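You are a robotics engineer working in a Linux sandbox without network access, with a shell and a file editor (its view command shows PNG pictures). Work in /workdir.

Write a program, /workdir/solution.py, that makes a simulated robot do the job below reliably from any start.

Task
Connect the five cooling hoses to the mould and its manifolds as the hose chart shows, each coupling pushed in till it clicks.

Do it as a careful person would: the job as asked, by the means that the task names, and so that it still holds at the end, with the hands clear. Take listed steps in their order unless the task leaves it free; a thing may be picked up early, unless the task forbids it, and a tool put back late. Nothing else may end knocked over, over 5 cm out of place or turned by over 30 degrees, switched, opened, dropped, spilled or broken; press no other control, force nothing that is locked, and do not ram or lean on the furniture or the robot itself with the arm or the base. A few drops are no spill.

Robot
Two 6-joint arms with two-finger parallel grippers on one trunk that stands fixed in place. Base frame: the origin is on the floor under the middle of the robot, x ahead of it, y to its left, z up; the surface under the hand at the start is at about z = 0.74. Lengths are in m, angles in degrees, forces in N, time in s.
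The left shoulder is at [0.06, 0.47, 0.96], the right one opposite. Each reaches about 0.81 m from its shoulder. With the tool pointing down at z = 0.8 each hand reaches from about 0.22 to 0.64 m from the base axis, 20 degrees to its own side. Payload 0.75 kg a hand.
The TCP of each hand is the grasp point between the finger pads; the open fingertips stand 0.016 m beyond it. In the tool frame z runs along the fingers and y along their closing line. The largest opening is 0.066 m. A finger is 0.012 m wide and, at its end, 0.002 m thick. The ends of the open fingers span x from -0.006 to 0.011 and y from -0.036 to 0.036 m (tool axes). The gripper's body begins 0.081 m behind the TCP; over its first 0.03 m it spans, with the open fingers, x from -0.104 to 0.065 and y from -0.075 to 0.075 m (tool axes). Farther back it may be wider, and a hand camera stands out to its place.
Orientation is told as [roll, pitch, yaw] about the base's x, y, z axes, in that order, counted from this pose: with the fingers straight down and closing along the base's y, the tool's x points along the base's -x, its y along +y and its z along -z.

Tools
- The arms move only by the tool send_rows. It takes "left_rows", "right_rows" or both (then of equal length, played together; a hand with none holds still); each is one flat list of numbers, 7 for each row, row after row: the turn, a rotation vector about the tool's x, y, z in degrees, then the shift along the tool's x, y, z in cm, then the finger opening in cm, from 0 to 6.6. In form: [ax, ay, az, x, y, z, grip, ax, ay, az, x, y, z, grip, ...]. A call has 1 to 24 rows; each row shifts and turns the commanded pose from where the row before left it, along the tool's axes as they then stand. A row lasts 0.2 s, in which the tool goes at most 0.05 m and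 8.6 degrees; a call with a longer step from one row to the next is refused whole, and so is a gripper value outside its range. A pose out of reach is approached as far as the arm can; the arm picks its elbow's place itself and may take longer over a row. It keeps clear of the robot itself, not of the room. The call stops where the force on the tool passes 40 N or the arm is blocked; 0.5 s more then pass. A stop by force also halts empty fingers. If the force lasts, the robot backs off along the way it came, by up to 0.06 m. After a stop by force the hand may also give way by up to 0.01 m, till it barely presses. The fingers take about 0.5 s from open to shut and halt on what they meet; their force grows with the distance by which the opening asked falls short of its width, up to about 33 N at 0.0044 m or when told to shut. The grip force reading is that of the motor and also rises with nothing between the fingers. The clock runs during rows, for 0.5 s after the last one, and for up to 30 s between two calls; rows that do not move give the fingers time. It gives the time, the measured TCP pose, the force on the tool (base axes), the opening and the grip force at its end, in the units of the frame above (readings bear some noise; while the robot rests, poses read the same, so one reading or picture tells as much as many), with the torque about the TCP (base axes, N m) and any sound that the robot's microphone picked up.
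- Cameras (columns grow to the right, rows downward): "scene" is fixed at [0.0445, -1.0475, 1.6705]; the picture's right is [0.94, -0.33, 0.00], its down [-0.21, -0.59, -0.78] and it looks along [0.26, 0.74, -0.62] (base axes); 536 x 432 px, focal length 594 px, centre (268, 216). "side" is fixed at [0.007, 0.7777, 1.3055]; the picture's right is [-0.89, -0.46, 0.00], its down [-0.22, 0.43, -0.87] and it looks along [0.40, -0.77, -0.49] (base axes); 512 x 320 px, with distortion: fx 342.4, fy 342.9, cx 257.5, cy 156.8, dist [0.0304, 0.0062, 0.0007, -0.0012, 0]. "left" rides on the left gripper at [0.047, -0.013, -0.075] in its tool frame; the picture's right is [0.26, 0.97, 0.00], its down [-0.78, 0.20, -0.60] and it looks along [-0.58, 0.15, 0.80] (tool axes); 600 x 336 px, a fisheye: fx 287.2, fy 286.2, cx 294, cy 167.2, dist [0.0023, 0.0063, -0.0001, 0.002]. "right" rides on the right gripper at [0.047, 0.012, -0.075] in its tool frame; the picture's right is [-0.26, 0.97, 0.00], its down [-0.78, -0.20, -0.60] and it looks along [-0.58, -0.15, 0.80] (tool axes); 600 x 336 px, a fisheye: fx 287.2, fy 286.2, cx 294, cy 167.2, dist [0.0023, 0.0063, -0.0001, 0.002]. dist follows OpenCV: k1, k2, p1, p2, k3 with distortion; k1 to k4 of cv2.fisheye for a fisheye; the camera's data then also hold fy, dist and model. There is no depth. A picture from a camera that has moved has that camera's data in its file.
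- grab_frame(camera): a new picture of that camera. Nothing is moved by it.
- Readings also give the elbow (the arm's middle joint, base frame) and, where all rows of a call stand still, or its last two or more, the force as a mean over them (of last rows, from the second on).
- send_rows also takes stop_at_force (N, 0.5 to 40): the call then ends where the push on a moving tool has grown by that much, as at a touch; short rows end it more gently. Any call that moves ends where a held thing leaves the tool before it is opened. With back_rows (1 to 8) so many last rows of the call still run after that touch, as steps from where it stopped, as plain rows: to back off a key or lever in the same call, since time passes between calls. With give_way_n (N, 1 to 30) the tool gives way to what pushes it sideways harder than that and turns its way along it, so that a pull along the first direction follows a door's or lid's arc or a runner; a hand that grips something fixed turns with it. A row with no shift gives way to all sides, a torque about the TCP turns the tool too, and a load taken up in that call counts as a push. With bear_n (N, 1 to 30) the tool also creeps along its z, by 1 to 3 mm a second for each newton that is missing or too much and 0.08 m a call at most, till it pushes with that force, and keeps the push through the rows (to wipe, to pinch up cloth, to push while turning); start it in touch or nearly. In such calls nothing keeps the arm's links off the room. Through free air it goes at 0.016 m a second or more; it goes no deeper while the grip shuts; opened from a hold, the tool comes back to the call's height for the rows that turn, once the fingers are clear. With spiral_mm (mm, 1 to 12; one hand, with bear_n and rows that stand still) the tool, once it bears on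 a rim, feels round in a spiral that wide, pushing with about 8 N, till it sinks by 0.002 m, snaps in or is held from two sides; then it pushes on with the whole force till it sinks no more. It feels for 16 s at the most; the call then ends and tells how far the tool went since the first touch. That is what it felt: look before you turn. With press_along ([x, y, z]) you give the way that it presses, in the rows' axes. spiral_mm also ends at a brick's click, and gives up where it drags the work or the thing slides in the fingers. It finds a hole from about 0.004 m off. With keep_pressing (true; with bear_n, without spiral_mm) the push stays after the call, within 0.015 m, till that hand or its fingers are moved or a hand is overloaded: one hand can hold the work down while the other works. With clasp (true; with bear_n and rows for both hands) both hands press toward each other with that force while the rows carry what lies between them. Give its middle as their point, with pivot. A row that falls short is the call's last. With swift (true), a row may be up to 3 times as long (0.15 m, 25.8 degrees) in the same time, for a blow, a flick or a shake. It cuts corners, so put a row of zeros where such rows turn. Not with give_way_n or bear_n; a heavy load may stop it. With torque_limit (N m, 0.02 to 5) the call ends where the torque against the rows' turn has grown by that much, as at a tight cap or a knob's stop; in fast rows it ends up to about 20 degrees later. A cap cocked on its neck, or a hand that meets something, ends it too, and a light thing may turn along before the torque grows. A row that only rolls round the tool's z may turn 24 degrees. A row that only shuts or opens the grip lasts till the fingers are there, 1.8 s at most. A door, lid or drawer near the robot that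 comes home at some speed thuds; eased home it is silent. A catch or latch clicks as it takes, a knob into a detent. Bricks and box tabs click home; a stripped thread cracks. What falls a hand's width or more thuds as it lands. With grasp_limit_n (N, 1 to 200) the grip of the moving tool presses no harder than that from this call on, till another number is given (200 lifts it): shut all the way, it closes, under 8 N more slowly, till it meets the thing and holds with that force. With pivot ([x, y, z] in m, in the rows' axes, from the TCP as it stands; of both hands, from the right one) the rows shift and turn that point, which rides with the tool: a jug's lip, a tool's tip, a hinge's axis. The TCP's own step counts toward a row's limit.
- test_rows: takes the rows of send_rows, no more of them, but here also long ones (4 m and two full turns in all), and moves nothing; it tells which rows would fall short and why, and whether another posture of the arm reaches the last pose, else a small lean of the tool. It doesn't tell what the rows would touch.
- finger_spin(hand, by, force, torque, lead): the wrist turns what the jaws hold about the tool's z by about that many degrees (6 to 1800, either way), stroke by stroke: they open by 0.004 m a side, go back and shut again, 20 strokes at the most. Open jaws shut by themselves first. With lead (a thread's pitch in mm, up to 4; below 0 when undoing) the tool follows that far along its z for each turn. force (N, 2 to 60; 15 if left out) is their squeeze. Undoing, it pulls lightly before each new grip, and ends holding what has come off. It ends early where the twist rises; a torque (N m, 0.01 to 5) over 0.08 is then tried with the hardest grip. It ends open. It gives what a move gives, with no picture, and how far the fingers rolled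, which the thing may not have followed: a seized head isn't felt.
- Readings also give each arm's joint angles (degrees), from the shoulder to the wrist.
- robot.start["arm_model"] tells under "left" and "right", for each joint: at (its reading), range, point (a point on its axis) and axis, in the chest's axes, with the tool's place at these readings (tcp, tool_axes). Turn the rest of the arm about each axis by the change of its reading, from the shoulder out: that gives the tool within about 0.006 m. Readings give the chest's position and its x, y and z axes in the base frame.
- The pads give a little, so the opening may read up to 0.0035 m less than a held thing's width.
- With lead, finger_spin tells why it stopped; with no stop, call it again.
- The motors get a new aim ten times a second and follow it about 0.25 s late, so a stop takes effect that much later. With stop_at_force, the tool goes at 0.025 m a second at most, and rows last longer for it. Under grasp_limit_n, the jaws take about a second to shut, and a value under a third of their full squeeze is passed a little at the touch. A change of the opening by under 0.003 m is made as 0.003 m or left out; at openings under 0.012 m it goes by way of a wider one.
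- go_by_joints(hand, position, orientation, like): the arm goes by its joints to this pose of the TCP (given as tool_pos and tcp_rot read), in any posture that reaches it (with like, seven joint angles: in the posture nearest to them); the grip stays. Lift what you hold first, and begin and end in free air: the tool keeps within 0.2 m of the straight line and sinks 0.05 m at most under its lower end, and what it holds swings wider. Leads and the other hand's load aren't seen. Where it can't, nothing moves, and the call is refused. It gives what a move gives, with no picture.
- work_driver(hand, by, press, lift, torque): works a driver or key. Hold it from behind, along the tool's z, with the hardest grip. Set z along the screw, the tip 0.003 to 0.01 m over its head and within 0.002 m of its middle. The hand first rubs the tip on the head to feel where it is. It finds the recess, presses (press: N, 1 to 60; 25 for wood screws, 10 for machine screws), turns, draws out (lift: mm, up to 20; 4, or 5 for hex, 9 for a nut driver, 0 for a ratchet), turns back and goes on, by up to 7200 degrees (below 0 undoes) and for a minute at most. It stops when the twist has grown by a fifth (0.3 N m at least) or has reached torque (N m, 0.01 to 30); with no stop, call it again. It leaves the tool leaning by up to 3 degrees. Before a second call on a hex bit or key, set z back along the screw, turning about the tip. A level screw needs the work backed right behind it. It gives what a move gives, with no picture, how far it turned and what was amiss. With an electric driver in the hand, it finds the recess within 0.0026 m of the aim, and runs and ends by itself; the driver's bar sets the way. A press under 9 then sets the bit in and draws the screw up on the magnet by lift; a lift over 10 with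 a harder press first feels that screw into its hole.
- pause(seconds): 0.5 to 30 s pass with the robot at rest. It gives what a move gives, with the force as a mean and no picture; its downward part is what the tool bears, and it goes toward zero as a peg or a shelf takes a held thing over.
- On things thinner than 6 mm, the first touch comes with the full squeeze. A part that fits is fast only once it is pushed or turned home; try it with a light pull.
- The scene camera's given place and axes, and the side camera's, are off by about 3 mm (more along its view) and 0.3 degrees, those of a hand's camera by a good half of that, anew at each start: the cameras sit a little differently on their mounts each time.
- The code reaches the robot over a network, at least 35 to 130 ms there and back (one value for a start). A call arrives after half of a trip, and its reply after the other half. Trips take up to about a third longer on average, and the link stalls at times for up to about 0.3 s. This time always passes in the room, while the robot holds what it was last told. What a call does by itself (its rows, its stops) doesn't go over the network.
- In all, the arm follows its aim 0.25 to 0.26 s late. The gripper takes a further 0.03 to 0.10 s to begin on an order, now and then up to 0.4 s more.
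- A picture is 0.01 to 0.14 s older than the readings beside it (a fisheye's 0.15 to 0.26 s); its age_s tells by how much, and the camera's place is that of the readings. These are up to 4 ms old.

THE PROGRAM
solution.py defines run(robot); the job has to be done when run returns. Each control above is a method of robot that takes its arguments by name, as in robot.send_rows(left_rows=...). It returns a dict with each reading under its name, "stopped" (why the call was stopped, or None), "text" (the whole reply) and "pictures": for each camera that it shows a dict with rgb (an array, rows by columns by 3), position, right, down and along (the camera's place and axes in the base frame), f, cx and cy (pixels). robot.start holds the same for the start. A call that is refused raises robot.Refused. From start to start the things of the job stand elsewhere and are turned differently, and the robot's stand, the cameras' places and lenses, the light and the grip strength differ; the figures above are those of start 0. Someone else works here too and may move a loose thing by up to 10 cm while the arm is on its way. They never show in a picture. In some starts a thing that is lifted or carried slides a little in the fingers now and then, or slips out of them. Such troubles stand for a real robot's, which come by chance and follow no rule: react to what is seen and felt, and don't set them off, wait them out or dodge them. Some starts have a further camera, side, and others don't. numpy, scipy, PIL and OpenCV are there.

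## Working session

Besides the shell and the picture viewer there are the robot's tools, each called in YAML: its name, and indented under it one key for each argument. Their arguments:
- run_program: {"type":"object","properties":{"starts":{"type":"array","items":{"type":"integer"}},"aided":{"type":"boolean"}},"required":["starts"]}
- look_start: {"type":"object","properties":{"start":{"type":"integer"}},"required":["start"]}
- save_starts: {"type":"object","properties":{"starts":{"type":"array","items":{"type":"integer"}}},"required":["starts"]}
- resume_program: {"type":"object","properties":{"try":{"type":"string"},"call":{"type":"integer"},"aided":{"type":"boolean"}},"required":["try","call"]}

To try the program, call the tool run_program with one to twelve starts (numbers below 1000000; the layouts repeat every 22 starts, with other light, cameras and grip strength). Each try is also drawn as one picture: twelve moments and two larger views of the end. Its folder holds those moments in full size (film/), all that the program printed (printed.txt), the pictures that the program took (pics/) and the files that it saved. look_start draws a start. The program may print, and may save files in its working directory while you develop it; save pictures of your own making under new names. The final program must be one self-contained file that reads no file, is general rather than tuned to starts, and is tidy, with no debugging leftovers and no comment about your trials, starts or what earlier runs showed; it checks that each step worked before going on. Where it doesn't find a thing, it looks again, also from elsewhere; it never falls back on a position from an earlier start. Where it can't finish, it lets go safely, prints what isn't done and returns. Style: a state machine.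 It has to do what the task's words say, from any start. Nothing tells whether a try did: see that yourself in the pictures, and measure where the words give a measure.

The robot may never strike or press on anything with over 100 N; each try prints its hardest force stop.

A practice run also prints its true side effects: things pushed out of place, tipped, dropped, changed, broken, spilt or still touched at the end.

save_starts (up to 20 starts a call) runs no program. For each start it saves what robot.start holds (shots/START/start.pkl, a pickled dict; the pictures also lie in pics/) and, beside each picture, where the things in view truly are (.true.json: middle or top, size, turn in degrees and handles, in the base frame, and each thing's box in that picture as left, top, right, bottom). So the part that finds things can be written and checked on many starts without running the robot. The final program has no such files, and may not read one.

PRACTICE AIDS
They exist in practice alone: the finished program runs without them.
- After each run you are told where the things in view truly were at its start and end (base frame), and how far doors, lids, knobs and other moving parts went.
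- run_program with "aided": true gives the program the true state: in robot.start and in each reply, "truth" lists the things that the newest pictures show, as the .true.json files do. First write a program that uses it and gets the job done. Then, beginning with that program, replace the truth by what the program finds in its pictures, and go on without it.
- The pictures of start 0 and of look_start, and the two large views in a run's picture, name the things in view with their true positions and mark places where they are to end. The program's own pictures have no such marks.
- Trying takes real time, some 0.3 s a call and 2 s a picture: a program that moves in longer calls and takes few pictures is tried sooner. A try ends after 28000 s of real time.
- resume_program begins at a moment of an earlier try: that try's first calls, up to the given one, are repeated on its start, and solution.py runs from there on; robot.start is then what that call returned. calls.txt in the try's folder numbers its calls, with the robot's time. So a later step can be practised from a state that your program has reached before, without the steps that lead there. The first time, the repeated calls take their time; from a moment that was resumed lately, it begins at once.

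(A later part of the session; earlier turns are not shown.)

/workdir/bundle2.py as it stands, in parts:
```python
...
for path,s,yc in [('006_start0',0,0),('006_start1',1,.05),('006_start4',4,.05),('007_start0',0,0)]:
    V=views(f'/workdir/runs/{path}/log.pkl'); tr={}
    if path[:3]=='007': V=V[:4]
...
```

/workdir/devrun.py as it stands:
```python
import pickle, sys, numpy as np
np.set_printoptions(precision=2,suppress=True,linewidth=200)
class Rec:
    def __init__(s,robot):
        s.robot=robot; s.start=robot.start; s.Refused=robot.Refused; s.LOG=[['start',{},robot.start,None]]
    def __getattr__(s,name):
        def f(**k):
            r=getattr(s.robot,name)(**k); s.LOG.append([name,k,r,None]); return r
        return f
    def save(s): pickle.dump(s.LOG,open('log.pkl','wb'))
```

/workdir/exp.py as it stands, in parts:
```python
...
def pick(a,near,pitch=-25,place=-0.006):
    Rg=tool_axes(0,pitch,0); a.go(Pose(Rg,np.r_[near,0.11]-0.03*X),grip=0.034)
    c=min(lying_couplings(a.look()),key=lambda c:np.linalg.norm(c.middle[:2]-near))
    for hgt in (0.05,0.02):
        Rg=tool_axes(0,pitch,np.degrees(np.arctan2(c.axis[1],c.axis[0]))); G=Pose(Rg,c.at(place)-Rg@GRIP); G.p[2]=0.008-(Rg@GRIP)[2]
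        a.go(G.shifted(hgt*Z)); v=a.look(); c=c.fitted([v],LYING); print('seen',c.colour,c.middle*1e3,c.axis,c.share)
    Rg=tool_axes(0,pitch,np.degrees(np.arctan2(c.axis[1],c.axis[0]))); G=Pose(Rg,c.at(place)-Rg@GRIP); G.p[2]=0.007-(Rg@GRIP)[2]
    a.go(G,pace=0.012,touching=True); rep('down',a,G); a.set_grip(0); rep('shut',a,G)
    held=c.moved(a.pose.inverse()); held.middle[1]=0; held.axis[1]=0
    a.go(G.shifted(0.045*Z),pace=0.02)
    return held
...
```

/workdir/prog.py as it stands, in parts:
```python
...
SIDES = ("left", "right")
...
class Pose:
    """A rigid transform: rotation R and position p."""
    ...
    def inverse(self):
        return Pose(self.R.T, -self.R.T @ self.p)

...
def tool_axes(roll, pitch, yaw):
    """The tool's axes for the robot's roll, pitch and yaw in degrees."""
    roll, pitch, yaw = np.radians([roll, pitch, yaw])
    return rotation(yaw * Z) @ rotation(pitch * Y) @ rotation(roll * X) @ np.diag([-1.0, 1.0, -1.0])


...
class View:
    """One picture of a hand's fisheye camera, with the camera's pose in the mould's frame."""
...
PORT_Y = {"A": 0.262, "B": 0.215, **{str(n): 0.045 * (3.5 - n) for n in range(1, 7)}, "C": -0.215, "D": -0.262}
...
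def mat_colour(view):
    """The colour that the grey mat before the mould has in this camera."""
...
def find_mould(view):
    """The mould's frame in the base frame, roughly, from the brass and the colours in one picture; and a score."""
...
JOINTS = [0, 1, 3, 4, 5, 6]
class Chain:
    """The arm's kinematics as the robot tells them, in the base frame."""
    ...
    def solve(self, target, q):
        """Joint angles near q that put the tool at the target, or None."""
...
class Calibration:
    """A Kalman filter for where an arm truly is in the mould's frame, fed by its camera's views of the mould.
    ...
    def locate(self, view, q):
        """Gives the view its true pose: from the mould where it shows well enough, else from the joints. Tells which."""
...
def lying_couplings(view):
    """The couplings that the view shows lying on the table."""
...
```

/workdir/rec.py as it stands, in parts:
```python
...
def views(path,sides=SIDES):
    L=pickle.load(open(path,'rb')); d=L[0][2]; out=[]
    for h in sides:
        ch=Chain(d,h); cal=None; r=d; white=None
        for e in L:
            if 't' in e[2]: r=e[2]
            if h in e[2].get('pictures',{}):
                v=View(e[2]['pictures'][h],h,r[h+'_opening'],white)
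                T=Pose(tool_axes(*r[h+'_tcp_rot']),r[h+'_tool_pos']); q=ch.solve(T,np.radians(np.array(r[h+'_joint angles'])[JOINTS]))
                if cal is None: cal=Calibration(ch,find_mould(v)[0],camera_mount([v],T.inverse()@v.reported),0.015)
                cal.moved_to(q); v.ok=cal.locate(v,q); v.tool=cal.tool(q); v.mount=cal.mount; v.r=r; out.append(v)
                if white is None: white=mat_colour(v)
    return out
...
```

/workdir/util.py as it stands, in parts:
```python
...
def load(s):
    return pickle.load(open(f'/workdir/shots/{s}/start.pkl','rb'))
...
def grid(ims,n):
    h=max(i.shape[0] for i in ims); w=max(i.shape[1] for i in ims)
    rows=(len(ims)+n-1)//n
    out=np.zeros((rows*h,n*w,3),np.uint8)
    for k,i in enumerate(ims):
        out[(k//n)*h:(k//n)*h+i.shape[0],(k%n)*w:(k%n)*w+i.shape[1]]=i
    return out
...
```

```bash
cd /workdir; python - <<'EOF'
import sys; sys.path.insert(0,'/workdir')
from rec import *
import glob,json
L=pickle.load(open('/workdir/runs/011_start0/log.pkl','rb'))
for e in L:
    if 'snap' in e[2].get('text',''): print([k for k in e[2]], e[2].get('heard'))
ims=[]; LAY={}
for s in range(22):
    d=load(s); tr={}
    for f in glob.glob(f'/workdir/shots/{s}/pics/*.true.json'):
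        for t in json.load(open(f))['things']: tr[(t['name'],)+tuple(t['centre'])]=t
    T=np.array([t['centre'] for t in tr.values() if 'coupling' in t['name']]); det=[]
    for h in SIDES:
        v=View(d['pictures'][h],h,0.066); P=Pose(tool_axes(*d[h+'_tcp_rot']),d[h+'_tool_pos']); ch=Chain(d,h)
        q=ch.solve(P,np.radians(np.array(d[h+'_joint angles'])[JOINTS]))
        cal=Calibration(ch,find_mould(v)[0],P.inverse()@v.reported,0.015); cal.locate(v,q); w=View(d['pictures'][h],h,0.066,mat_colour(v)); w.pose=v.pose; det+=[c.middle for c in lying_couplings(w)]
    det=np.array(det)
    best=min((np.minimum(np.linalg.norm(det[:,None,:2]-(T[None,:,:2]-[x,y]),axis=2).min(1),.02).sum(),x,y) for y in np.arange(-.1,.15,.005) for x in np.arange(0.46,0.56,0.005))
    o=np.array(best[1:]); LAY[s]=o; print(s,o.round(3),end='; ')
    im=np.full((200,520,3),235,np.uint8); f=lambda p:(int(260-(p[1])*470),int(40-(p[0])*470))
    cv2.rectangle(im,f((0,.141)),f((.08,-.141)),(150,150,150),-1)
    for y,c in ((.2385,(80,80,255)),(-.2385,(255,80,80))): cv2.rectangle(im,f((0,y+.047)),f((.045,y-.047)),c,-1)
    for y in PORT_Y.values(): cv2.line(im,f((0,y)),f((-.01,y)),(200,160,0),7); cv2.line(im,f((0,y)),f((-.15,y)),(210,210,210),1)
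    cv2.line(im,f((0.22-o[0],.6)),f((0.22-o[0],-.6)),(0,160,0)); cv2.line(im,f((-.3,-o[1])),f((-.35,-o[1])),(0,160,0),2)
    col={'blue':(0,0,255),'red':(255,0,0),'black':(0,0,0)}
    for t in tr.values():
        c=col.get(t['name'].split()[0])
        if 'coupling' in t['name']:
            m=np.array(t['centre'][:2])-o; a=np.array([np.cos(np.radians(t['yaw']+90)),np.sin(np.radians(t['yaw']+90))])
            cv2.line(im,f(m-.02*a),f(m+.005*a),c,6); cv2.line(im,f(m+.005*a),f(m+.024*a),(200,160,0),4)
        elif 'hose' in t['name'] and c:
            cv2.polylines(im,[np.array([f(np.array(p[:2])-o) for p in t['corners']])],True,c,1)
    cv2.putText(im,str(s),(3,15),0,.5,(0,0,0)); im[-1]=0; im[:,-1]=0; ims.append(im)
save('a',grid(ims,3)); pickle.dump(LAY,open('/workdir/tmp/lay.pkl','wb'))
EOF
```

```text
['stopped', 'text', 't', 'left_tool_pos', 'left_tcp_rot', 'left_ft_force', 'left_torque', 'left_opening', 'left_grasp_force', 'left_joint angles', 'left_elbow', 'right_tool_pos', 'right_tcp_rot', 'right_ft_force', 'right_torque', 'right_opening', 'right_grasp_force', 'right_joint angles', 'right_elbow', "left joints allow a turn about the tool's z of", 'chest position', 'chest axes', 'heard', 'truth', 'pictures'] snap
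0 [0.54 0.  ]; 1 [0.54 0.05]; 2 [0.48 0.1 ]; 3 [0.54 0.05]; 4 [0.54 0.05]; Traceback (most recent call last):
  File "<stdin>", line 18, in <module>
  File "<stdin>", line 18, in <genexpr>
IndexError: too many indices for array: array is 1-dimensional, but 2 were indexed
```

View /workdir/tmp/a.png

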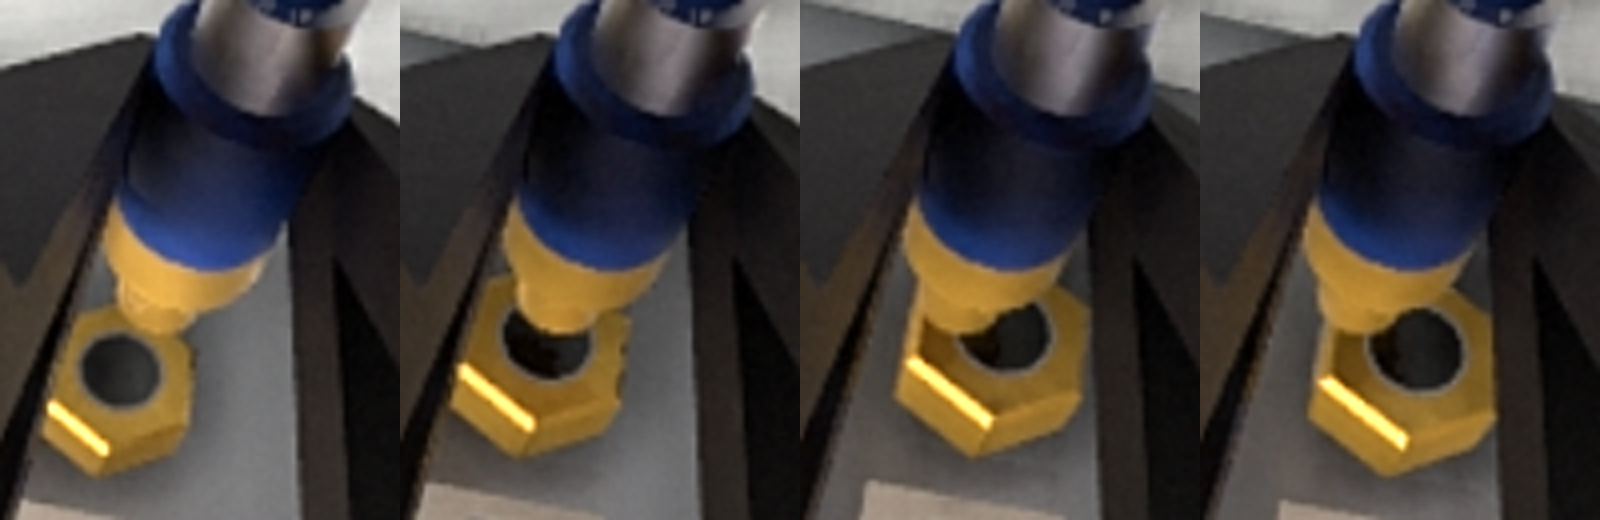

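```bash
cd /workdir; ls; wc -l src/*.py exp.py; cat src/a_geometry.py src/b_camera.py
```

```text
__pycache__
an1.py
an10.py
an11.py
an12.py
an13.py
an14.py
an15.py
an16.py
an17.py
an18.py
an2.py
an3.py
an4.py
an5.py
an6.py
an7.py
an8.py
an9.py
build.py
bundle.py
bundle2.py
bundle3.py
cam.py
dev.py
devrun.py
exp.py
kin.py
pics
prog.py
rec.py
rig0.py
runs
shots
solution.py
src
start0
tmp
util.py
   64 src/a_geometry.py
  163 src/b_camera.py
  156 src/c_mould.py
  127 src/d_arm.py
  166 src/e_coupling.py
  132 src/f_hand.py
   35 exp.py
  843 total
import copy
import itertools
import math

import cv2
import numpy as np
from scipy import ndimage
from scipy.spatial.transform import Rotation

# ---------------------------------------------------------------- geometry

X, Y, Z = np.eye(3)
SIDES = ("left", "right")


def unit(v):
    v = np.asarray(v, float)
    return v / (np.linalg.norm(v, axis=-1, keepdims=True) + 1e-12)


def rotation(vector):
    return cv2.Rodrigues(np.asarray(vector, float))[0]


def rotation_vector(matrix):
    return cv2.Rodrigues(np.ascontiguousarray(matrix))[0].ravel() if np.trace(matrix) < 2.999 else \
        np.array([matrix[2, 1] - matrix[1, 2], matrix[0, 2] - matrix[2, 0], matrix[1, 0] - matrix[0, 1]]) / 2


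def orthonormal(matrix):
    u, _, v = np.linalg.svd(matrix)
    return u @ v


class Pose:
    """A rigid transform: rotation R and position p."""

    def __init__(self, R, p):
        self.R, self.p = R, np.asarray(p, float)

    def __matmul__(self, other):
        return Pose(self.R @ other.R, self.R @ other.p + self.p)

    def __call__(self, points):
        return np.asarray(points) @ self.R.T + self.p

    def inverse(self):
        return Pose(self.R.T, -self.R.T @ self.p)

    def plus(self, twist):
        """Shifted by twist[:3] and turned about its own origin by twist[3:], both in the outer axes."""
        return Pose(rotation(twist[3:]) @ self.R, self.p + twist[:3])

    def minus(self, other):
        return np.r_[self.p - other.p, rotation_vector(self.R @ other.R.T)]

    def shifted(self, shift):
        return Pose(self.R, self.p + shift)


def tool_axes(roll, pitch, yaw):
    """The tool's axes for the robot's roll, pitch and yaw in degrees."""
    roll, pitch, yaw = np.radians([roll, pitch, yaw])
    return rotation(yaw * Z) @ rotation(pitch * Y) @ rotation(roll * X) @ np.diag([-1.0, 1.0, -1.0])
# ---------------------------------------------------------------- pictures

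LIGHT, YELLOW, BLUE, RED = range(4)
MAT_LEVEL = 150.0

# Outlines of the two fingers in the left hand's picture (pixels) at three openings; the right hand's are mirrored.
OUTLINE_OPENINGS = (0.0156, 0.040, 0.066)
FINGER_OUTLINES = np.array([
    [[(-9, 345), (12, 300), (57, 222), (57, 188), (74, 138), (104, 119), (155, 129), (277, 97), (274, 118), (236, 240), (207, 345)],
     [(-60, 345), (-50, 280), (-15, 200), (-2, 145), (16, 116), (45, 107), (100, 119), (243, 91), (239, 112), (187, 250), (159, 345)],
     [(-99, 345), (-99, 260), (-70, 190), (-55, 135), (-35, 105), (-5, 96), (50, 108), (207, 83), (206, 107), (124, 290), (98, 345)]],
    [[(322, 110), (390, 157), (446, 196), (492, 204), (516, 219), (526, 250), (512, 288), (542, 345), (318, 345), (319, 240), (313, 133)],
     [(353, 118), (430, 170), (488, 206), (531, 214), (549, 229), (556, 255), (546, 288), (578, 345), (365, 345), (358, 240), (344, 140)],
     [(384, 127), (470, 179), (522, 213), (556, 221), (573, 234), (580, 255), (568, 284), (596, 345), (407, 345), (390, 240), (374, 148)]]])


def disc(radius):
    return cv2.getStructuringElement(cv2.MORPH_ELLIPSE, (2 * radius + 1, 2 * radius + 1))


class View:
    """One picture of a hand's fisheye camera, with the camera's pose in the mould's frame."""

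    def __init__(self, picture, side, opening, white=None):
        self.rgb, self.side, self.opening = picture["rgb"], side, opening
        self.focal = np.array([picture["f"], picture.get("fy", picture["f"])])
        self.centre = np.array([picture["cx"], picture["cy"]])
        self.dist = np.asarray(picture.get("dist", np.zeros(4)), float)
        self.reported = Pose(orthonormal(np.array([picture["right"], picture["down"], picture["along"]]).T),
                             picture["position"])
        self.pose = self.reported
        self.smooth = cv2.GaussianBlur(self.rgb.astype(np.float32), (0, 0), 0.7)
        if white is not None:
            self.smooth *= (MAT_LEVEL / white).astype(np.float32)
        r, g, b = np.moveaxis(self.smooth, -1, 0)
        self.channels = np.stack([0.3 * r + 0.5 * g + 0.2 * b, (r + g) / 2 - b, b - r, r - g])
        self.hidden = self.finger_mask()
        _, yellow, blue, red = self.channels / (self.channels[LIGHT] + 15)
        self.shades = {"brass": np.clip((yellow - 1.5 * np.maximum(red - 0.4, 0) - 0.15) / 0.3, 0, 1),
                       "blue": np.clip((blue - 0.25) / 0.4, 0, 1), "red": np.clip((red - 0.55) / 0.4, 0, 1)}

    def finger_mask(self):
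        """The pixels that the fingers cover, and the dark corners outside the lens's circle."""
        mask = np.ones(self.rgb.shape[:2], np.uint8)
        cv2.circle(mask, tuple(int(c) for c in self.centre), int(1.09 * self.focal[0]), 0, -1)
        for finger in FINGER_OUTLINES:
            outline = np.array([np.interp(self.opening, OUTLINE_OPENINGS, c) for c in finger.reshape(3, -1).T]).reshape(-1, 2)
            if self.side == "right":
                outline[:, 0] = 2 * self.centre[0] - outline[:, 0]
            cv2.fillPoly(mask, [np.round(outline).astype(np.int32)], 1)
        core, rim = cv2.erode(mask, disc(12)) > 0, cv2.dilate(mask, disc(12)) > 0
        brightest = self.smooth.max(-1)
        dark = brightest < 1.35 * np.percentile(brightest[core], 80) + 6
        dark = cv2.morphologyEx((core | rim & dark).astype(np.uint8), cv2.MORPH_OPEN, disc(1))
        labels = cv2.connectedComponents(dark)[1]
        return cv2.dilate(np.isin(labels, np.unique(labels[core & (dark > 0)])).astype(np.uint8), disc(2)) > 0

    def spread(self, angle):
        k, a2 = self.dist, angle * angle
        return 1 + a2 * (k[0] + a2 * (k[1] + a2 * (k[2] + a2 * k[3])))

    def image_of(self, local):
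        """Pixels of points given in the camera's own axes."""
        radius = np.hypot(local[..., 0], local[..., 1]) + 1e-12
        angle = np.arctan2(radius, local[..., 2])
        return local[..., :2] * (angle * self.spread(np.minimum(angle, 1.4)) / radius)[..., None] * self.focal + self.centre

    def project(self, points):
        return self.image_of((np.asarray(points) - self.pose.p) @ self.pose.R)

    def rays(self, pixels):
        flat = (np.asarray(pixels, float) - self.centre) / self.focal
        radius = np.linalg.norm(flat, axis=-1) + 1e-12
        angle = radius
        for _ in range(5):
            angle = radius / self.spread(angle)
        local = np.concatenate([flat * (np.sin(angle) / radius)[..., None], np.cos(angle)[..., None]], -1)
        return local @ self.pose.R.T

    def shows(self, pixels, margin=3):
        """Which pixels lie in the picture and are not covered by the fingers."""
        height, width = self.hidden.shape
        u, v = np.moveaxis(np.round(pixels).astype(int), -1, 0)
        inside = (u >= margin) & (u < width - margin) & (v >= margin) & (v < height - margin)
        return inside & ~self.hidden[np.clip(v, 0, height - 1), np.clip(u, 0, width - 1)]

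    def on_level(self, pixels, height):
        """Where the pixels' rays meet a level plane."""
        rays = self.rays(pixels)
        return self.pose.p + rays * ((height - self.pose.p[2]) / np.minimum(rays[..., 2], -1e-3))[..., None]

    def sample(self, layer, pixels):
        return ndimage.map_coordinates(layer, [pixels[..., 1], pixels[..., 0]], order=1, mode="nearest")

    def normals(self, points, tangents, outward):
        """Pixels of edge points, and the edges' unit normals in the picture, pointing outward."""
        pixels = self.project(points)
        along = self.project(points + 1e-4 * tangents) - pixels
        normals = unit(np.stack([-along[..., 1], along[..., 0]], -1))
        away = self.project(points + 1e-4 * outward) - pixels
        return pixels, normals * np.where((normals * away).sum(-1) < 0, -1, 1)[..., None]

    def slopes(self, points, normals):
        """How far each point's image moves along its normal as the point moves."""
        pixels = self.project(points)
        return np.stack([((self.project(points + 1e-5 * step) - pixels) * normals).sum(1) / 1e-5 for step in np.eye(3)], 1)

    def edges(self, pixels, normals, channel, sign, reach, least=4.0):
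        """Looks along each normal for a step of the given sign. Gives which were found, and their pixels."""
        steps = np.arange(-reach - 1.5, reach + 1.51, 0.5)
        line = pixels[:, None] + steps[None, :, None] * normals[:, None]
        layer = np.broadcast_to(channel[:, None], line.shape[:2])
        profile = ndimage.map_coordinates(self.channels, [layer, line[..., 1], line[..., 0]], order=1, mode="nearest")
        slope = (profile[:, 2:] - profile[:, :-2]) * sign[:, None]
        steps = steps[1:-1]
        best = np.argmax(slope[:, 1:-1] * np.exp(-0.5 * (steps[1:-1] / reach) ** 2), 1) + 1
        rows = np.arange(len(pixels))
        before, peak, after = slope[rows, best - 1], slope[rows, best], slope[rows, best + 1]
        offset = steps[best] + 0.25 * (before - after) / np.minimum(before - 2 * peak + after, -1e-6)
        found = (peak > least) & (peak >= before) & (peak >= after)
        spots = pixels + np.where(found, offset, 0)[:, None] * normals
        return found & self.shows(spots), spots


# The finger's inner face in the tool frame: its end, and how its front and back edges run toward the wrist.
FINGER_END, FINGER_BACK, FINGER_FRONT, FINGER_THICKNESS = 0.016, 0.0083, -0.0012, 0.003
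FINGER_FRONT_EDGE, FINGER_BACK_EDGE = np.array([-0.351, 0.094, -1.0]), np.array([0.205, 0.418, -1.0])


def camera_mount(views, reported):
    """The camera's pose in the tool frame, corrected by where the open fingertips show in the views."""
    rows = []
    for mirror in (np.ones(3), np.array([1, -1, 1])):
        back, front = (np.array([x, views[0].opening / 2 - 0.0002, FINGER_END]) for x in (FINGER_BACK, FINGER_FRONT))
        for start, run, outward in ((back, front - back, -Y), (front, 0.03 * FINGER_FRONT_EDGE, -Y),
                                    (back + FINGER_THICKNESS * Y, 0.02 * FINGER_BACK_EDGE, X)):
            rows += [np.r_[start + share * run, unit(run), outward] * np.tile(mirror, 3) for share in np.linspace(0.2, 0.8, 9)]
    points, tangents, outward = np.split(np.array(rows), 3, axis=1)
    shift = np.zeros(3)
    for reach in (14, 10, 6, 4, 3, 2):
        information, pull = np.eye(3) / 0.002 ** 2, shift / 0.002 ** 2
        for view in map(copy.copy, views):
            view.pose, view.hidden = reported.shifted(shift), np.zeros_like(view.hidden)
            pixels, normals = view.normals(points, tangents, outward)
            found, spots = view.edges(pixels, normals, np.full(len(points), LIGHT), np.ones(len(points)), reach, least=6)
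            slope, miss = -view.slopes(points, normals), ((pixels - spots) * normals).sum(1)
            weight = found / (1 + (miss / (0.5 * reach)) ** 2) ** 2 / (0.3 * reach) ** 2
            information, pull = information + slope.T @ (slope * weight[:, None]), pull + slope.T @ (weight * miss)
        shift = shift - np.linalg.solve(information, pull)
    return reported.shifted(shift)


def view_of_the_grip(view, mount):
    """The view in the tool frame, with only the finger next to the camera hiding anything."""
    view = copy.copy(view)
    view.pose = mount
    mirror = np.array([1, np.sign(mount.p[1]), 1])
    back, front = (np.array([x, 0.0078, FINGER_END]) for x in (FINGER_BACK, FINGER_FRONT))
    outline = [back + 0.04 * FINGER_BACK_EDGE, back + FINGER_THICKNESS * Y, back,
               *(front + run * FINGER_FRONT_EDGE for run in np.arange(0, 0.061, 0.01)), front + 0.06 * FINGER_FRONT_EDGE + 0.03 * Y]
    mask = cv2.fillPoly(np.zeros(view.hidden.shape, np.uint8), [np.round(view.project(np.array(outline) * mirror)).astype(np.int32)], 1)
    view.hidden = cv2.dilate(mask, disc(2)) > 0
    return view
```

```bash
cd /workdir; cat src/c_mould.py src/d_arm.py
```

```text
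# ---------------------------------------------------------------- the mould
# The mould's frame: the origin lies on the table under the middle of its front face; x leads into it, y to the left.

PORT_HEIGHT, PORT_FACE = 0.050, -0.0102
PORT_Y = {"A": 0.262, "B": 0.215, **{str(n): 0.045 * (3.5 - n) for n in range(1, 7)}, "C": -0.215, "D": -0.262}
MANIFOLD_Y, MANIFOLD_HALF_WIDTH, MANIFOLD_DEPTH = 0.2385, 0.047, 0.045
MOULD_HALF_WIDTH, MOULD_TOP = 0.141, 0.092


def port_mouth(port):
    return np.array([PORT_FACE, PORT_Y[port], PORT_HEIGHT])


def behind_mould(eye, point):
    """Whether the line of sight to the point meets the mould, a manifold or the ports."""
    line = eye + np.linspace(0, 1, 80)[:, None] * (point - eye)
    wide, high = np.abs(line[:, 1]) < MANIFOLD_Y + MANIFOLD_HALF_WIDTH, line[:, 2]
    return bool(np.any(wide & (high < MOULD_TOP) & (line[:, 0] > np.where(np.abs(high - PORT_HEIGHT) < 0.011, PORT_FACE, 0))))


def mat_colour(view):
    """The colour that the grey mat before the mould has in this camera."""
    x, y = np.meshgrid(np.arange(-0.16, -0.03, 0.005), np.arange(-0.4, 0.4, 0.005))
    pixels = view.project(np.stack([x, y, 0 * x], -1).reshape(-1, 3))
    u, v = np.round(pixels[view.shows(pixels)]).astype(int).T
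    colours = view.rgb[v, u].astype(float)
    return np.median(colours[colours.min(1) > np.percentile(colours.min(1), 40)], 0)


class MouldEdges:
    """Points on the sharp edges of the mould and its manifolds, each with the colour step that crosses it."""

    def __init__(self):
        self.rows = []
        for port, y in PORT_Y.items():
            self.add_port(y)
            self.add_label((0, y, 0.0756), 0.0111 * Y, 0.0102 * Z, -X)
            self.add_label((0.0175, y, MOULD_TOP), 0.0133 * Y, 0.0135 * X, Z)
        for y, colour in ((MANIFOLD_Y, BLUE), (-MANIFOLD_Y, RED)):
            self.add_label((0, y, 0.0214), 0.0222 * Y, 0.0093 * Z, -X)
            for side in (Y, -Y):
                foot = y * Y + MANIFOLD_HALF_WIDTH * side + 0.01 * Z
                self.add_line(foot, foot + 0.08 * Z, side, -side, colour, -1, 6)
                foot = foot + MANIFOLD_DEPTH * X
                self.add_line(foot, foot + 0.08 * Z, X, side, colour, -1, 6)
        self.add_line((0, -0.165, 0), (0, 0.165, 0), -Z, -X, LIGHT, 1, 24)
        table = np.array(self.rows)
        self.points, self.tangents, self.outward, self.facing = (table[:, k:k + 3] for k in range(0, 12, 3))
        self.channel, self.sign, self.slant = table[:, 12].astype(int), table[:, 13], table[:, 14]

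    def add_line(self, a, b, outward, facing, channel, sign, count, slant=0.02):
        a, b = np.asarray(a, float), np.asarray(b, float)
        for share in 0.1 + 0.8 * (np.arange(count) + 0.5) / count:
            self.rows.append(np.r_[a + share * (b - a), unit(b - a), outward, facing, channel, sign, slant])

    def add_label(self, middle, u, v, facing):
        for a, b in ((u, v), (-u, v), (v, u), (-v, u)):
            self.add_line(middle + a - b, middle + a + b, unit(a), facing, LIGHT, -1, 3, slant=0.2)

    def add_port(self, y):
        def radial(degrees):
            return np.array([0, math.cos(math.radians(degrees)), math.sin(math.radians(degrees))])

        back = np.array([0, y, PORT_HEIGHT])
        front = back + PORT_FACE * X
        for angle in range(0, 360, 30):
            self.rows.append(np.r_[front + 0.00537 * radial(angle), radial(angle + 90), radial(angle), -X, YELLOW, 1, 0.2])
        for angle in range(0, 360, 60):
            a, b, flat = 0.01066 * radial(angle - 30), 0.01066 * radial(angle + 30), radial(angle)
            self.add_line(front + a, front + b, flat, -flat, YELLOW, -1, 2)
            self.add_line(back + a, back + b, flat, flat, YELLOW, -1, 2)

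    def facing_the_camera(self, view):
        sight = unit(view.pose.p - self.points)
        return ((sight * self.facing).sum(1) > self.slant) & (sight[:, 0] < -0.1) & (sight @ view.pose.R[:, 2] < -0.3)

    def gradient_match(self, view, blur):
        """A function that scores camera poses (arrays of R and p) by how well the picture's edges agree."""
        fields = []
        for channel in view.channels:
            soft = cv2.GaussianBlur(channel, (0, 0), blur)
            fields.append(np.stack([cv2.Sobel(soft, -1, 1, 0), cv2.Sobel(soft, -1, 0, 1)], -1) * blur / 16)
        fields = np.array(fields) * (cv2.dilate(view.hidden.astype(np.uint8), disc(int(blur))) == 0)[..., None]
        fields /= np.linalg.norm(fields, axis=-1, keepdims=True) + 4
        use = self.facing_the_camera(view)
        points, channel = self.points[use], self.channel[use]
        normals = view.normals(points, self.tangents[use], self.outward[use])[1] * self.sign[use, None]
        height, width = view.hidden.shape

        def score(R, p):
            u, v = np.moveaxis(np.round(view.image_of((points - p[:, None]) @ R)).astype(int), -1, 0)
            inside = (u >= 0) & (u < width) & (v >= 0) & (v < height)
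            return ((fields[channel, v * inside, u * inside] * normals).sum(-1) * inside).sum(1)
        return score

    def search(self, view, spread, blur, count):
        """The best-scoring of many camera poses drawn round the view's own from the covariance `spread`."""
        score, start = self.gradient_match(view, blur), view.pose
        draw = np.random.default_rng(0)
        root = np.linalg.cholesky(spread + 1e-12 * np.eye(6))
        kept = np.zeros((1, 6))
        for scale in (1.0, 0.35, 0.12):
            twists = kept[draw.integers(len(kept), size=count)] + scale * draw.normal(size=(count, 6)) @ root.T
            twists = np.concatenate([kept, twists])
            turned = Rotation.from_rotvec(twists[:, 3:]).as_matrix() @ start.R
            scores = np.concatenate([score(turned[k:k + 500], start.p + twists[k:k + 500, :3]) for k in range(0, len(twists), 500)])
            kept = twists[np.argsort(-scores)[:12]]
        return start.plus(kept[0])

    def fit(self, view, expected, spread, reaches):
        """Draws the view's pose onto the edges. Gives the edges' information about it, how many agree, and their share."""
        prior = np.linalg.inv(spread)
        for reach in reaches:
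            pixels, normals = view.normals(self.points, self.tangents, self.outward)
            use = np.flatnonzero(self.facing_the_camera(view) & view.shows(pixels))
            if len(use) < 12:
                return np.zeros((6, 6)), 0, 0.0
            found, spots = view.edges(pixels[use], normals[use], self.channel[use], self.sign[use], reach)
            points, spots, normals = self.points[use][found], spots[found], normals[use][found]
            for _ in range(3):
                def misses(twist):
                    pose = view.pose.plus(twist)
                    return ((view.image_of((points - pose.p) @ pose.R) - spots) * normals).sum(1)
                miss = misses(np.zeros(6))
                slope = np.stack([(misses(1e-5 * step) - miss) / 1e-5 for step in np.eye(6)], 1)
                weight = 1 / (1 + (miss / (0.22 * reach)) ** 2) ** 2 / (0.4 * reach) ** 2
                information = slope.T @ (slope * weight[:, None])
                pull = slope.T @ (weight * miss) + prior @ view.pose.minus(expected)
                view.pose = view.pose.plus(-np.linalg.solve(information + prior, pull))
        agree = int((np.abs(miss) < 0.8).sum())
        return information, agree, agree / len(use)


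MOULD = MouldEdges()


def find_mould(view):
    """The mould's frame in the base frame, roughly, from the brass and the colours in one picture; and a score."""
    brass = view.shades["brass"]
    maps = np.array([cv2.GaussianBlur(cv2.dilate(brass, disc(3)), (0, 0), 2.5) - cv2.GaussianBlur(brass, (0, 0), 12),
                     *(cv2.GaussianBlur(view.shades[colour], (0, 0), 4) for colour in ("blue", "red"))]) * ~view.hidden
    marks = [(*port_mouth(port) + 0.004 * X, 0, 1.0) for port in PORT_Y]
    for y, layer in ((MANIFOLD_Y, 1), (-MANIFOLD_Y, 2)):
        marks += [(0, y + dy, z, layer, 0.25) for dy in (-0.038, 0, 0.038) for z in (0.038, 0.075)]
        marks += [(0, y + dy, z, layer, -0.25) for dy in (-0.075, 0.075) for z in (0.02, 0.05)]
    marks = np.array(marks)
    x, y = (g.ravel() for g in np.meshgrid(np.arange(0.40, 0.70, 0.005), np.arange(-0.25, 0.25, 0.005)))
    origins = np.stack([x, y, np.full_like(x, TABLE_HEIGHT)], 1)
    best = (-np.inf, None)
    for yaw in np.radians(np.arange(-24, 25, 2)):
        R = rotation(yaw * Z)
        u, v = np.moveaxis(view.project(origins[:, None] + marks[:, :3] @ R.T), -1, 0)
        scores = ndimage.map_coordinates(maps, [np.broadcast_to(marks[:, 3], u.shape), v, u], order=0) @ marks[:, 4]
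        if scores.max() > best[0]:
            best = (scores.max(), Pose(R, origins[scores.argmax()]))
    return best[1], best[0]
# ---------------------------------------------------------------- an arm's geometry and its errors

TABLE_HEIGHT = 0.74
JOINTS = [0, 1, 3, 4, 5, 6]


class Chain:
    """The arm's kinematics as the robot tells them, in the base frame."""

    def __init__(self, start, side):
        model = start["arm_model"][side]
        chest = Pose(orthonormal(np.array(start["chest axes"]).T), start["chest position"])
        self.at = np.radians(np.array(model["at"])[JOINTS])
        self.points = chest(np.array(model["point"])[JOINTS])
        self.axes = unit(np.array(model["axis"])[JOINTS]) @ chest.R.T
        self.tool = chest @ Pose(orthonormal(np.array(model["tool_axes"]).T), model["tcp"])

    def links(self, q):
        """The tool's pose, and each joint's axis and point."""
        R, p, axes, points = np.eye(3), np.zeros(3), np.empty((6, 3)), np.empty((6, 3))
        for k in range(6):
            axes[k], points[k] = R @ self.axes[k], R @ self.points[k] + p
            R = R @ rotation(self.axes[k] * (q[k] - self.at[k]))
            p = points[k] - R @ self.points[k]
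        return Pose(R, p) @ self.tool, axes, points

    def pose(self, q):
        return self.links(q)[0]

    def solve(self, target, q):
        """Joint angles near q that put the tool at the target, or None."""
        for _ in range(25):
            pose, axes, points = self.links(q)
            miss = target.minus(pose)
            if np.abs(miss).max() < 2e-6:
                return q
            jacobian = np.concatenate([np.cross(axes, pose.p - points), axes], 1).T
            step = np.linalg.solve(jacobian.T @ jacobian + 1e-7 * np.eye(6), jacobian.T @ miss)
            q = q + step * min(1.0, 0.5 / np.abs(step).max())
        return None

    def weight_moments(self, q):
        """Roughly the moments of the arm's weight on its joints."""
        pose, axes, points = self.links(q)
        masses = ((points[2], 0.7, 2), (points[4], 0.6, 3), ((points[4] + pose.p) / 2, 0.9, 6))
        return sum(np.cross(place - points, -9.8 * mass * Z) * axes * (np.arange(6) < carriers)[:, None]
                   for place, mass, carriers in masses).sum(1)


class Calibration:
    """A Kalman filter for where an arm truly is in the mould's frame, fed by its camera's views of the mould.

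    State: the base's shift and turn, the joints' offsets, their give under weight, the camera's seat on the hand,
    and a further offset of each joint that holds only near the present posture.
    """

    BASE, OFFSET, GIVE, SEAT, LOCAL = (slice(k, k + 6) for k in range(0, 30, 6))
    LOCAL_SPREAD = np.radians([0.08, 0.1, 0.15, 0.25, 0.25, 0.25])
    LOCAL_RANGE = math.radians(35)

    def __init__(self, chain, mould, mount, doubt):
        self.chain, self.base, self.mount = chain, mould.inverse(), mount
        self.state = np.zeros(30)
        self.covariance = np.diag(np.r_[doubt, doubt, 0.005, 0.003, 0.003, 4 * doubt,
                                        np.radians([1.2, 1.2, 1.5, 3, 2.5, 4.5]),
                                        np.radians([0.01, 0.1, 0.3, 0.5, 0.7, 0.01]),
                                        [0.002] * 3, [0.004] * 3, self.LOCAL_SPREAD] ** 2)
        self.posture = None

    def errors(self, q, state):
        return state[self.OFFSET] + state[self.GIVE] * (self.chain.weight_moments(q) - [0, 8, 4, 0, 0, 0]) + state[self.LOCAL]

    def camera(self, q, state=None):
        state = self.state if state is None else state
        return self.base.plus(state[self.BASE]) @ self.chain.pose(q + self.errors(q, state)) @ self.mount.plus(state[self.SEAT])

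    def tool(self, q):
        return self.camera(q) @ self.mount.inverse()

    def joints_for(self, tool, q):
        """The joint readings near q at which the tool truly has this pose, or None."""
        hand = self.base.plus(self.state[self.BASE]).inverse() @ tool @ self.mount @ self.mount.plus(self.state[self.SEAT]).inverse()
        true = self.chain.solve(hand, q + self.errors(q, self.state))
        return None if true is None else true - self.errors(true - self.state[self.OFFSET], self.state)

    def moved_to(self, q):
        if self.posture is not None:
            keep = np.ones(30)
            keep[self.LOCAL] = math.exp(-np.linalg.norm(q - self.posture) / self.LOCAL_RANGE - 0.01)
            self.state = self.state * keep
            self.covariance = self.covariance * np.outer(keep, keep)
            self.covariance[self.LOCAL, self.LOCAL] += np.diag((1 - keep[self.LOCAL] ** 2) * self.LOCAL_SPREAD ** 2)
        self.posture = q

    def slope(self, q):
        pose = self.camera(q)
        return np.stack([self.camera(q, self.state + 1e-5 * step).minus(pose) / 1e-5 for step in np.eye(30)], 1)

    def locate(self, view, q):
        """Gives the view its true pose: from the mould where it shows well enough, else from the joints. Tells which."""
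        expected, slope = self.camera(q), self.slope(q)
        spread = slope @ self.covariance @ slope.T + np.diag([2e-4] * 3 + [1e-3] * 3) ** 2
        view.pose = expected
        pixels = view.focal[0] * math.sqrt(np.trace(spread[3:, 3:]) + np.trace(spread[:3, :3]) / 0.2 ** 2)
        if pixels > 12:
            view.pose = MOULD.search(view, spread, 2.5, 6000)
        view.agree = 0
        for attempt in range(2):
            information, agree, share = MOULD.fit(view, expected, 2 * spread, (5, 4, 3, 2, 2))
            if agree >= 30 and share > 0.45:
                break
            view.pose = expected
            if attempt == 1:
                return False
            view.pose = MOULD.search(view, 2 * spread, 2.0, 1500)
        prior = np.linalg.inv(2 * spread)
        noise = np.linalg.inv(information + 1e-3 * prior)
        seen = noise @ (information + prior) @ view.pose.minus(expected)
        noise = noise + np.diag([1e-4] * 3 + [5e-4] * 3) ** 2
        total = np.linalg.inv(slope @ self.covariance @ slope.T + noise)
        view.surprise = seen @ total @ seen
        gain = self.covariance @ slope.T @ total
        self.state = self.state + gain @ seen
        self.covariance = self.covariance - gain @ slope @ self.covariance
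        self.covariance = (self.covariance + self.covariance.T) / 2
        view.agree, view.share = agree, share
        return True
```

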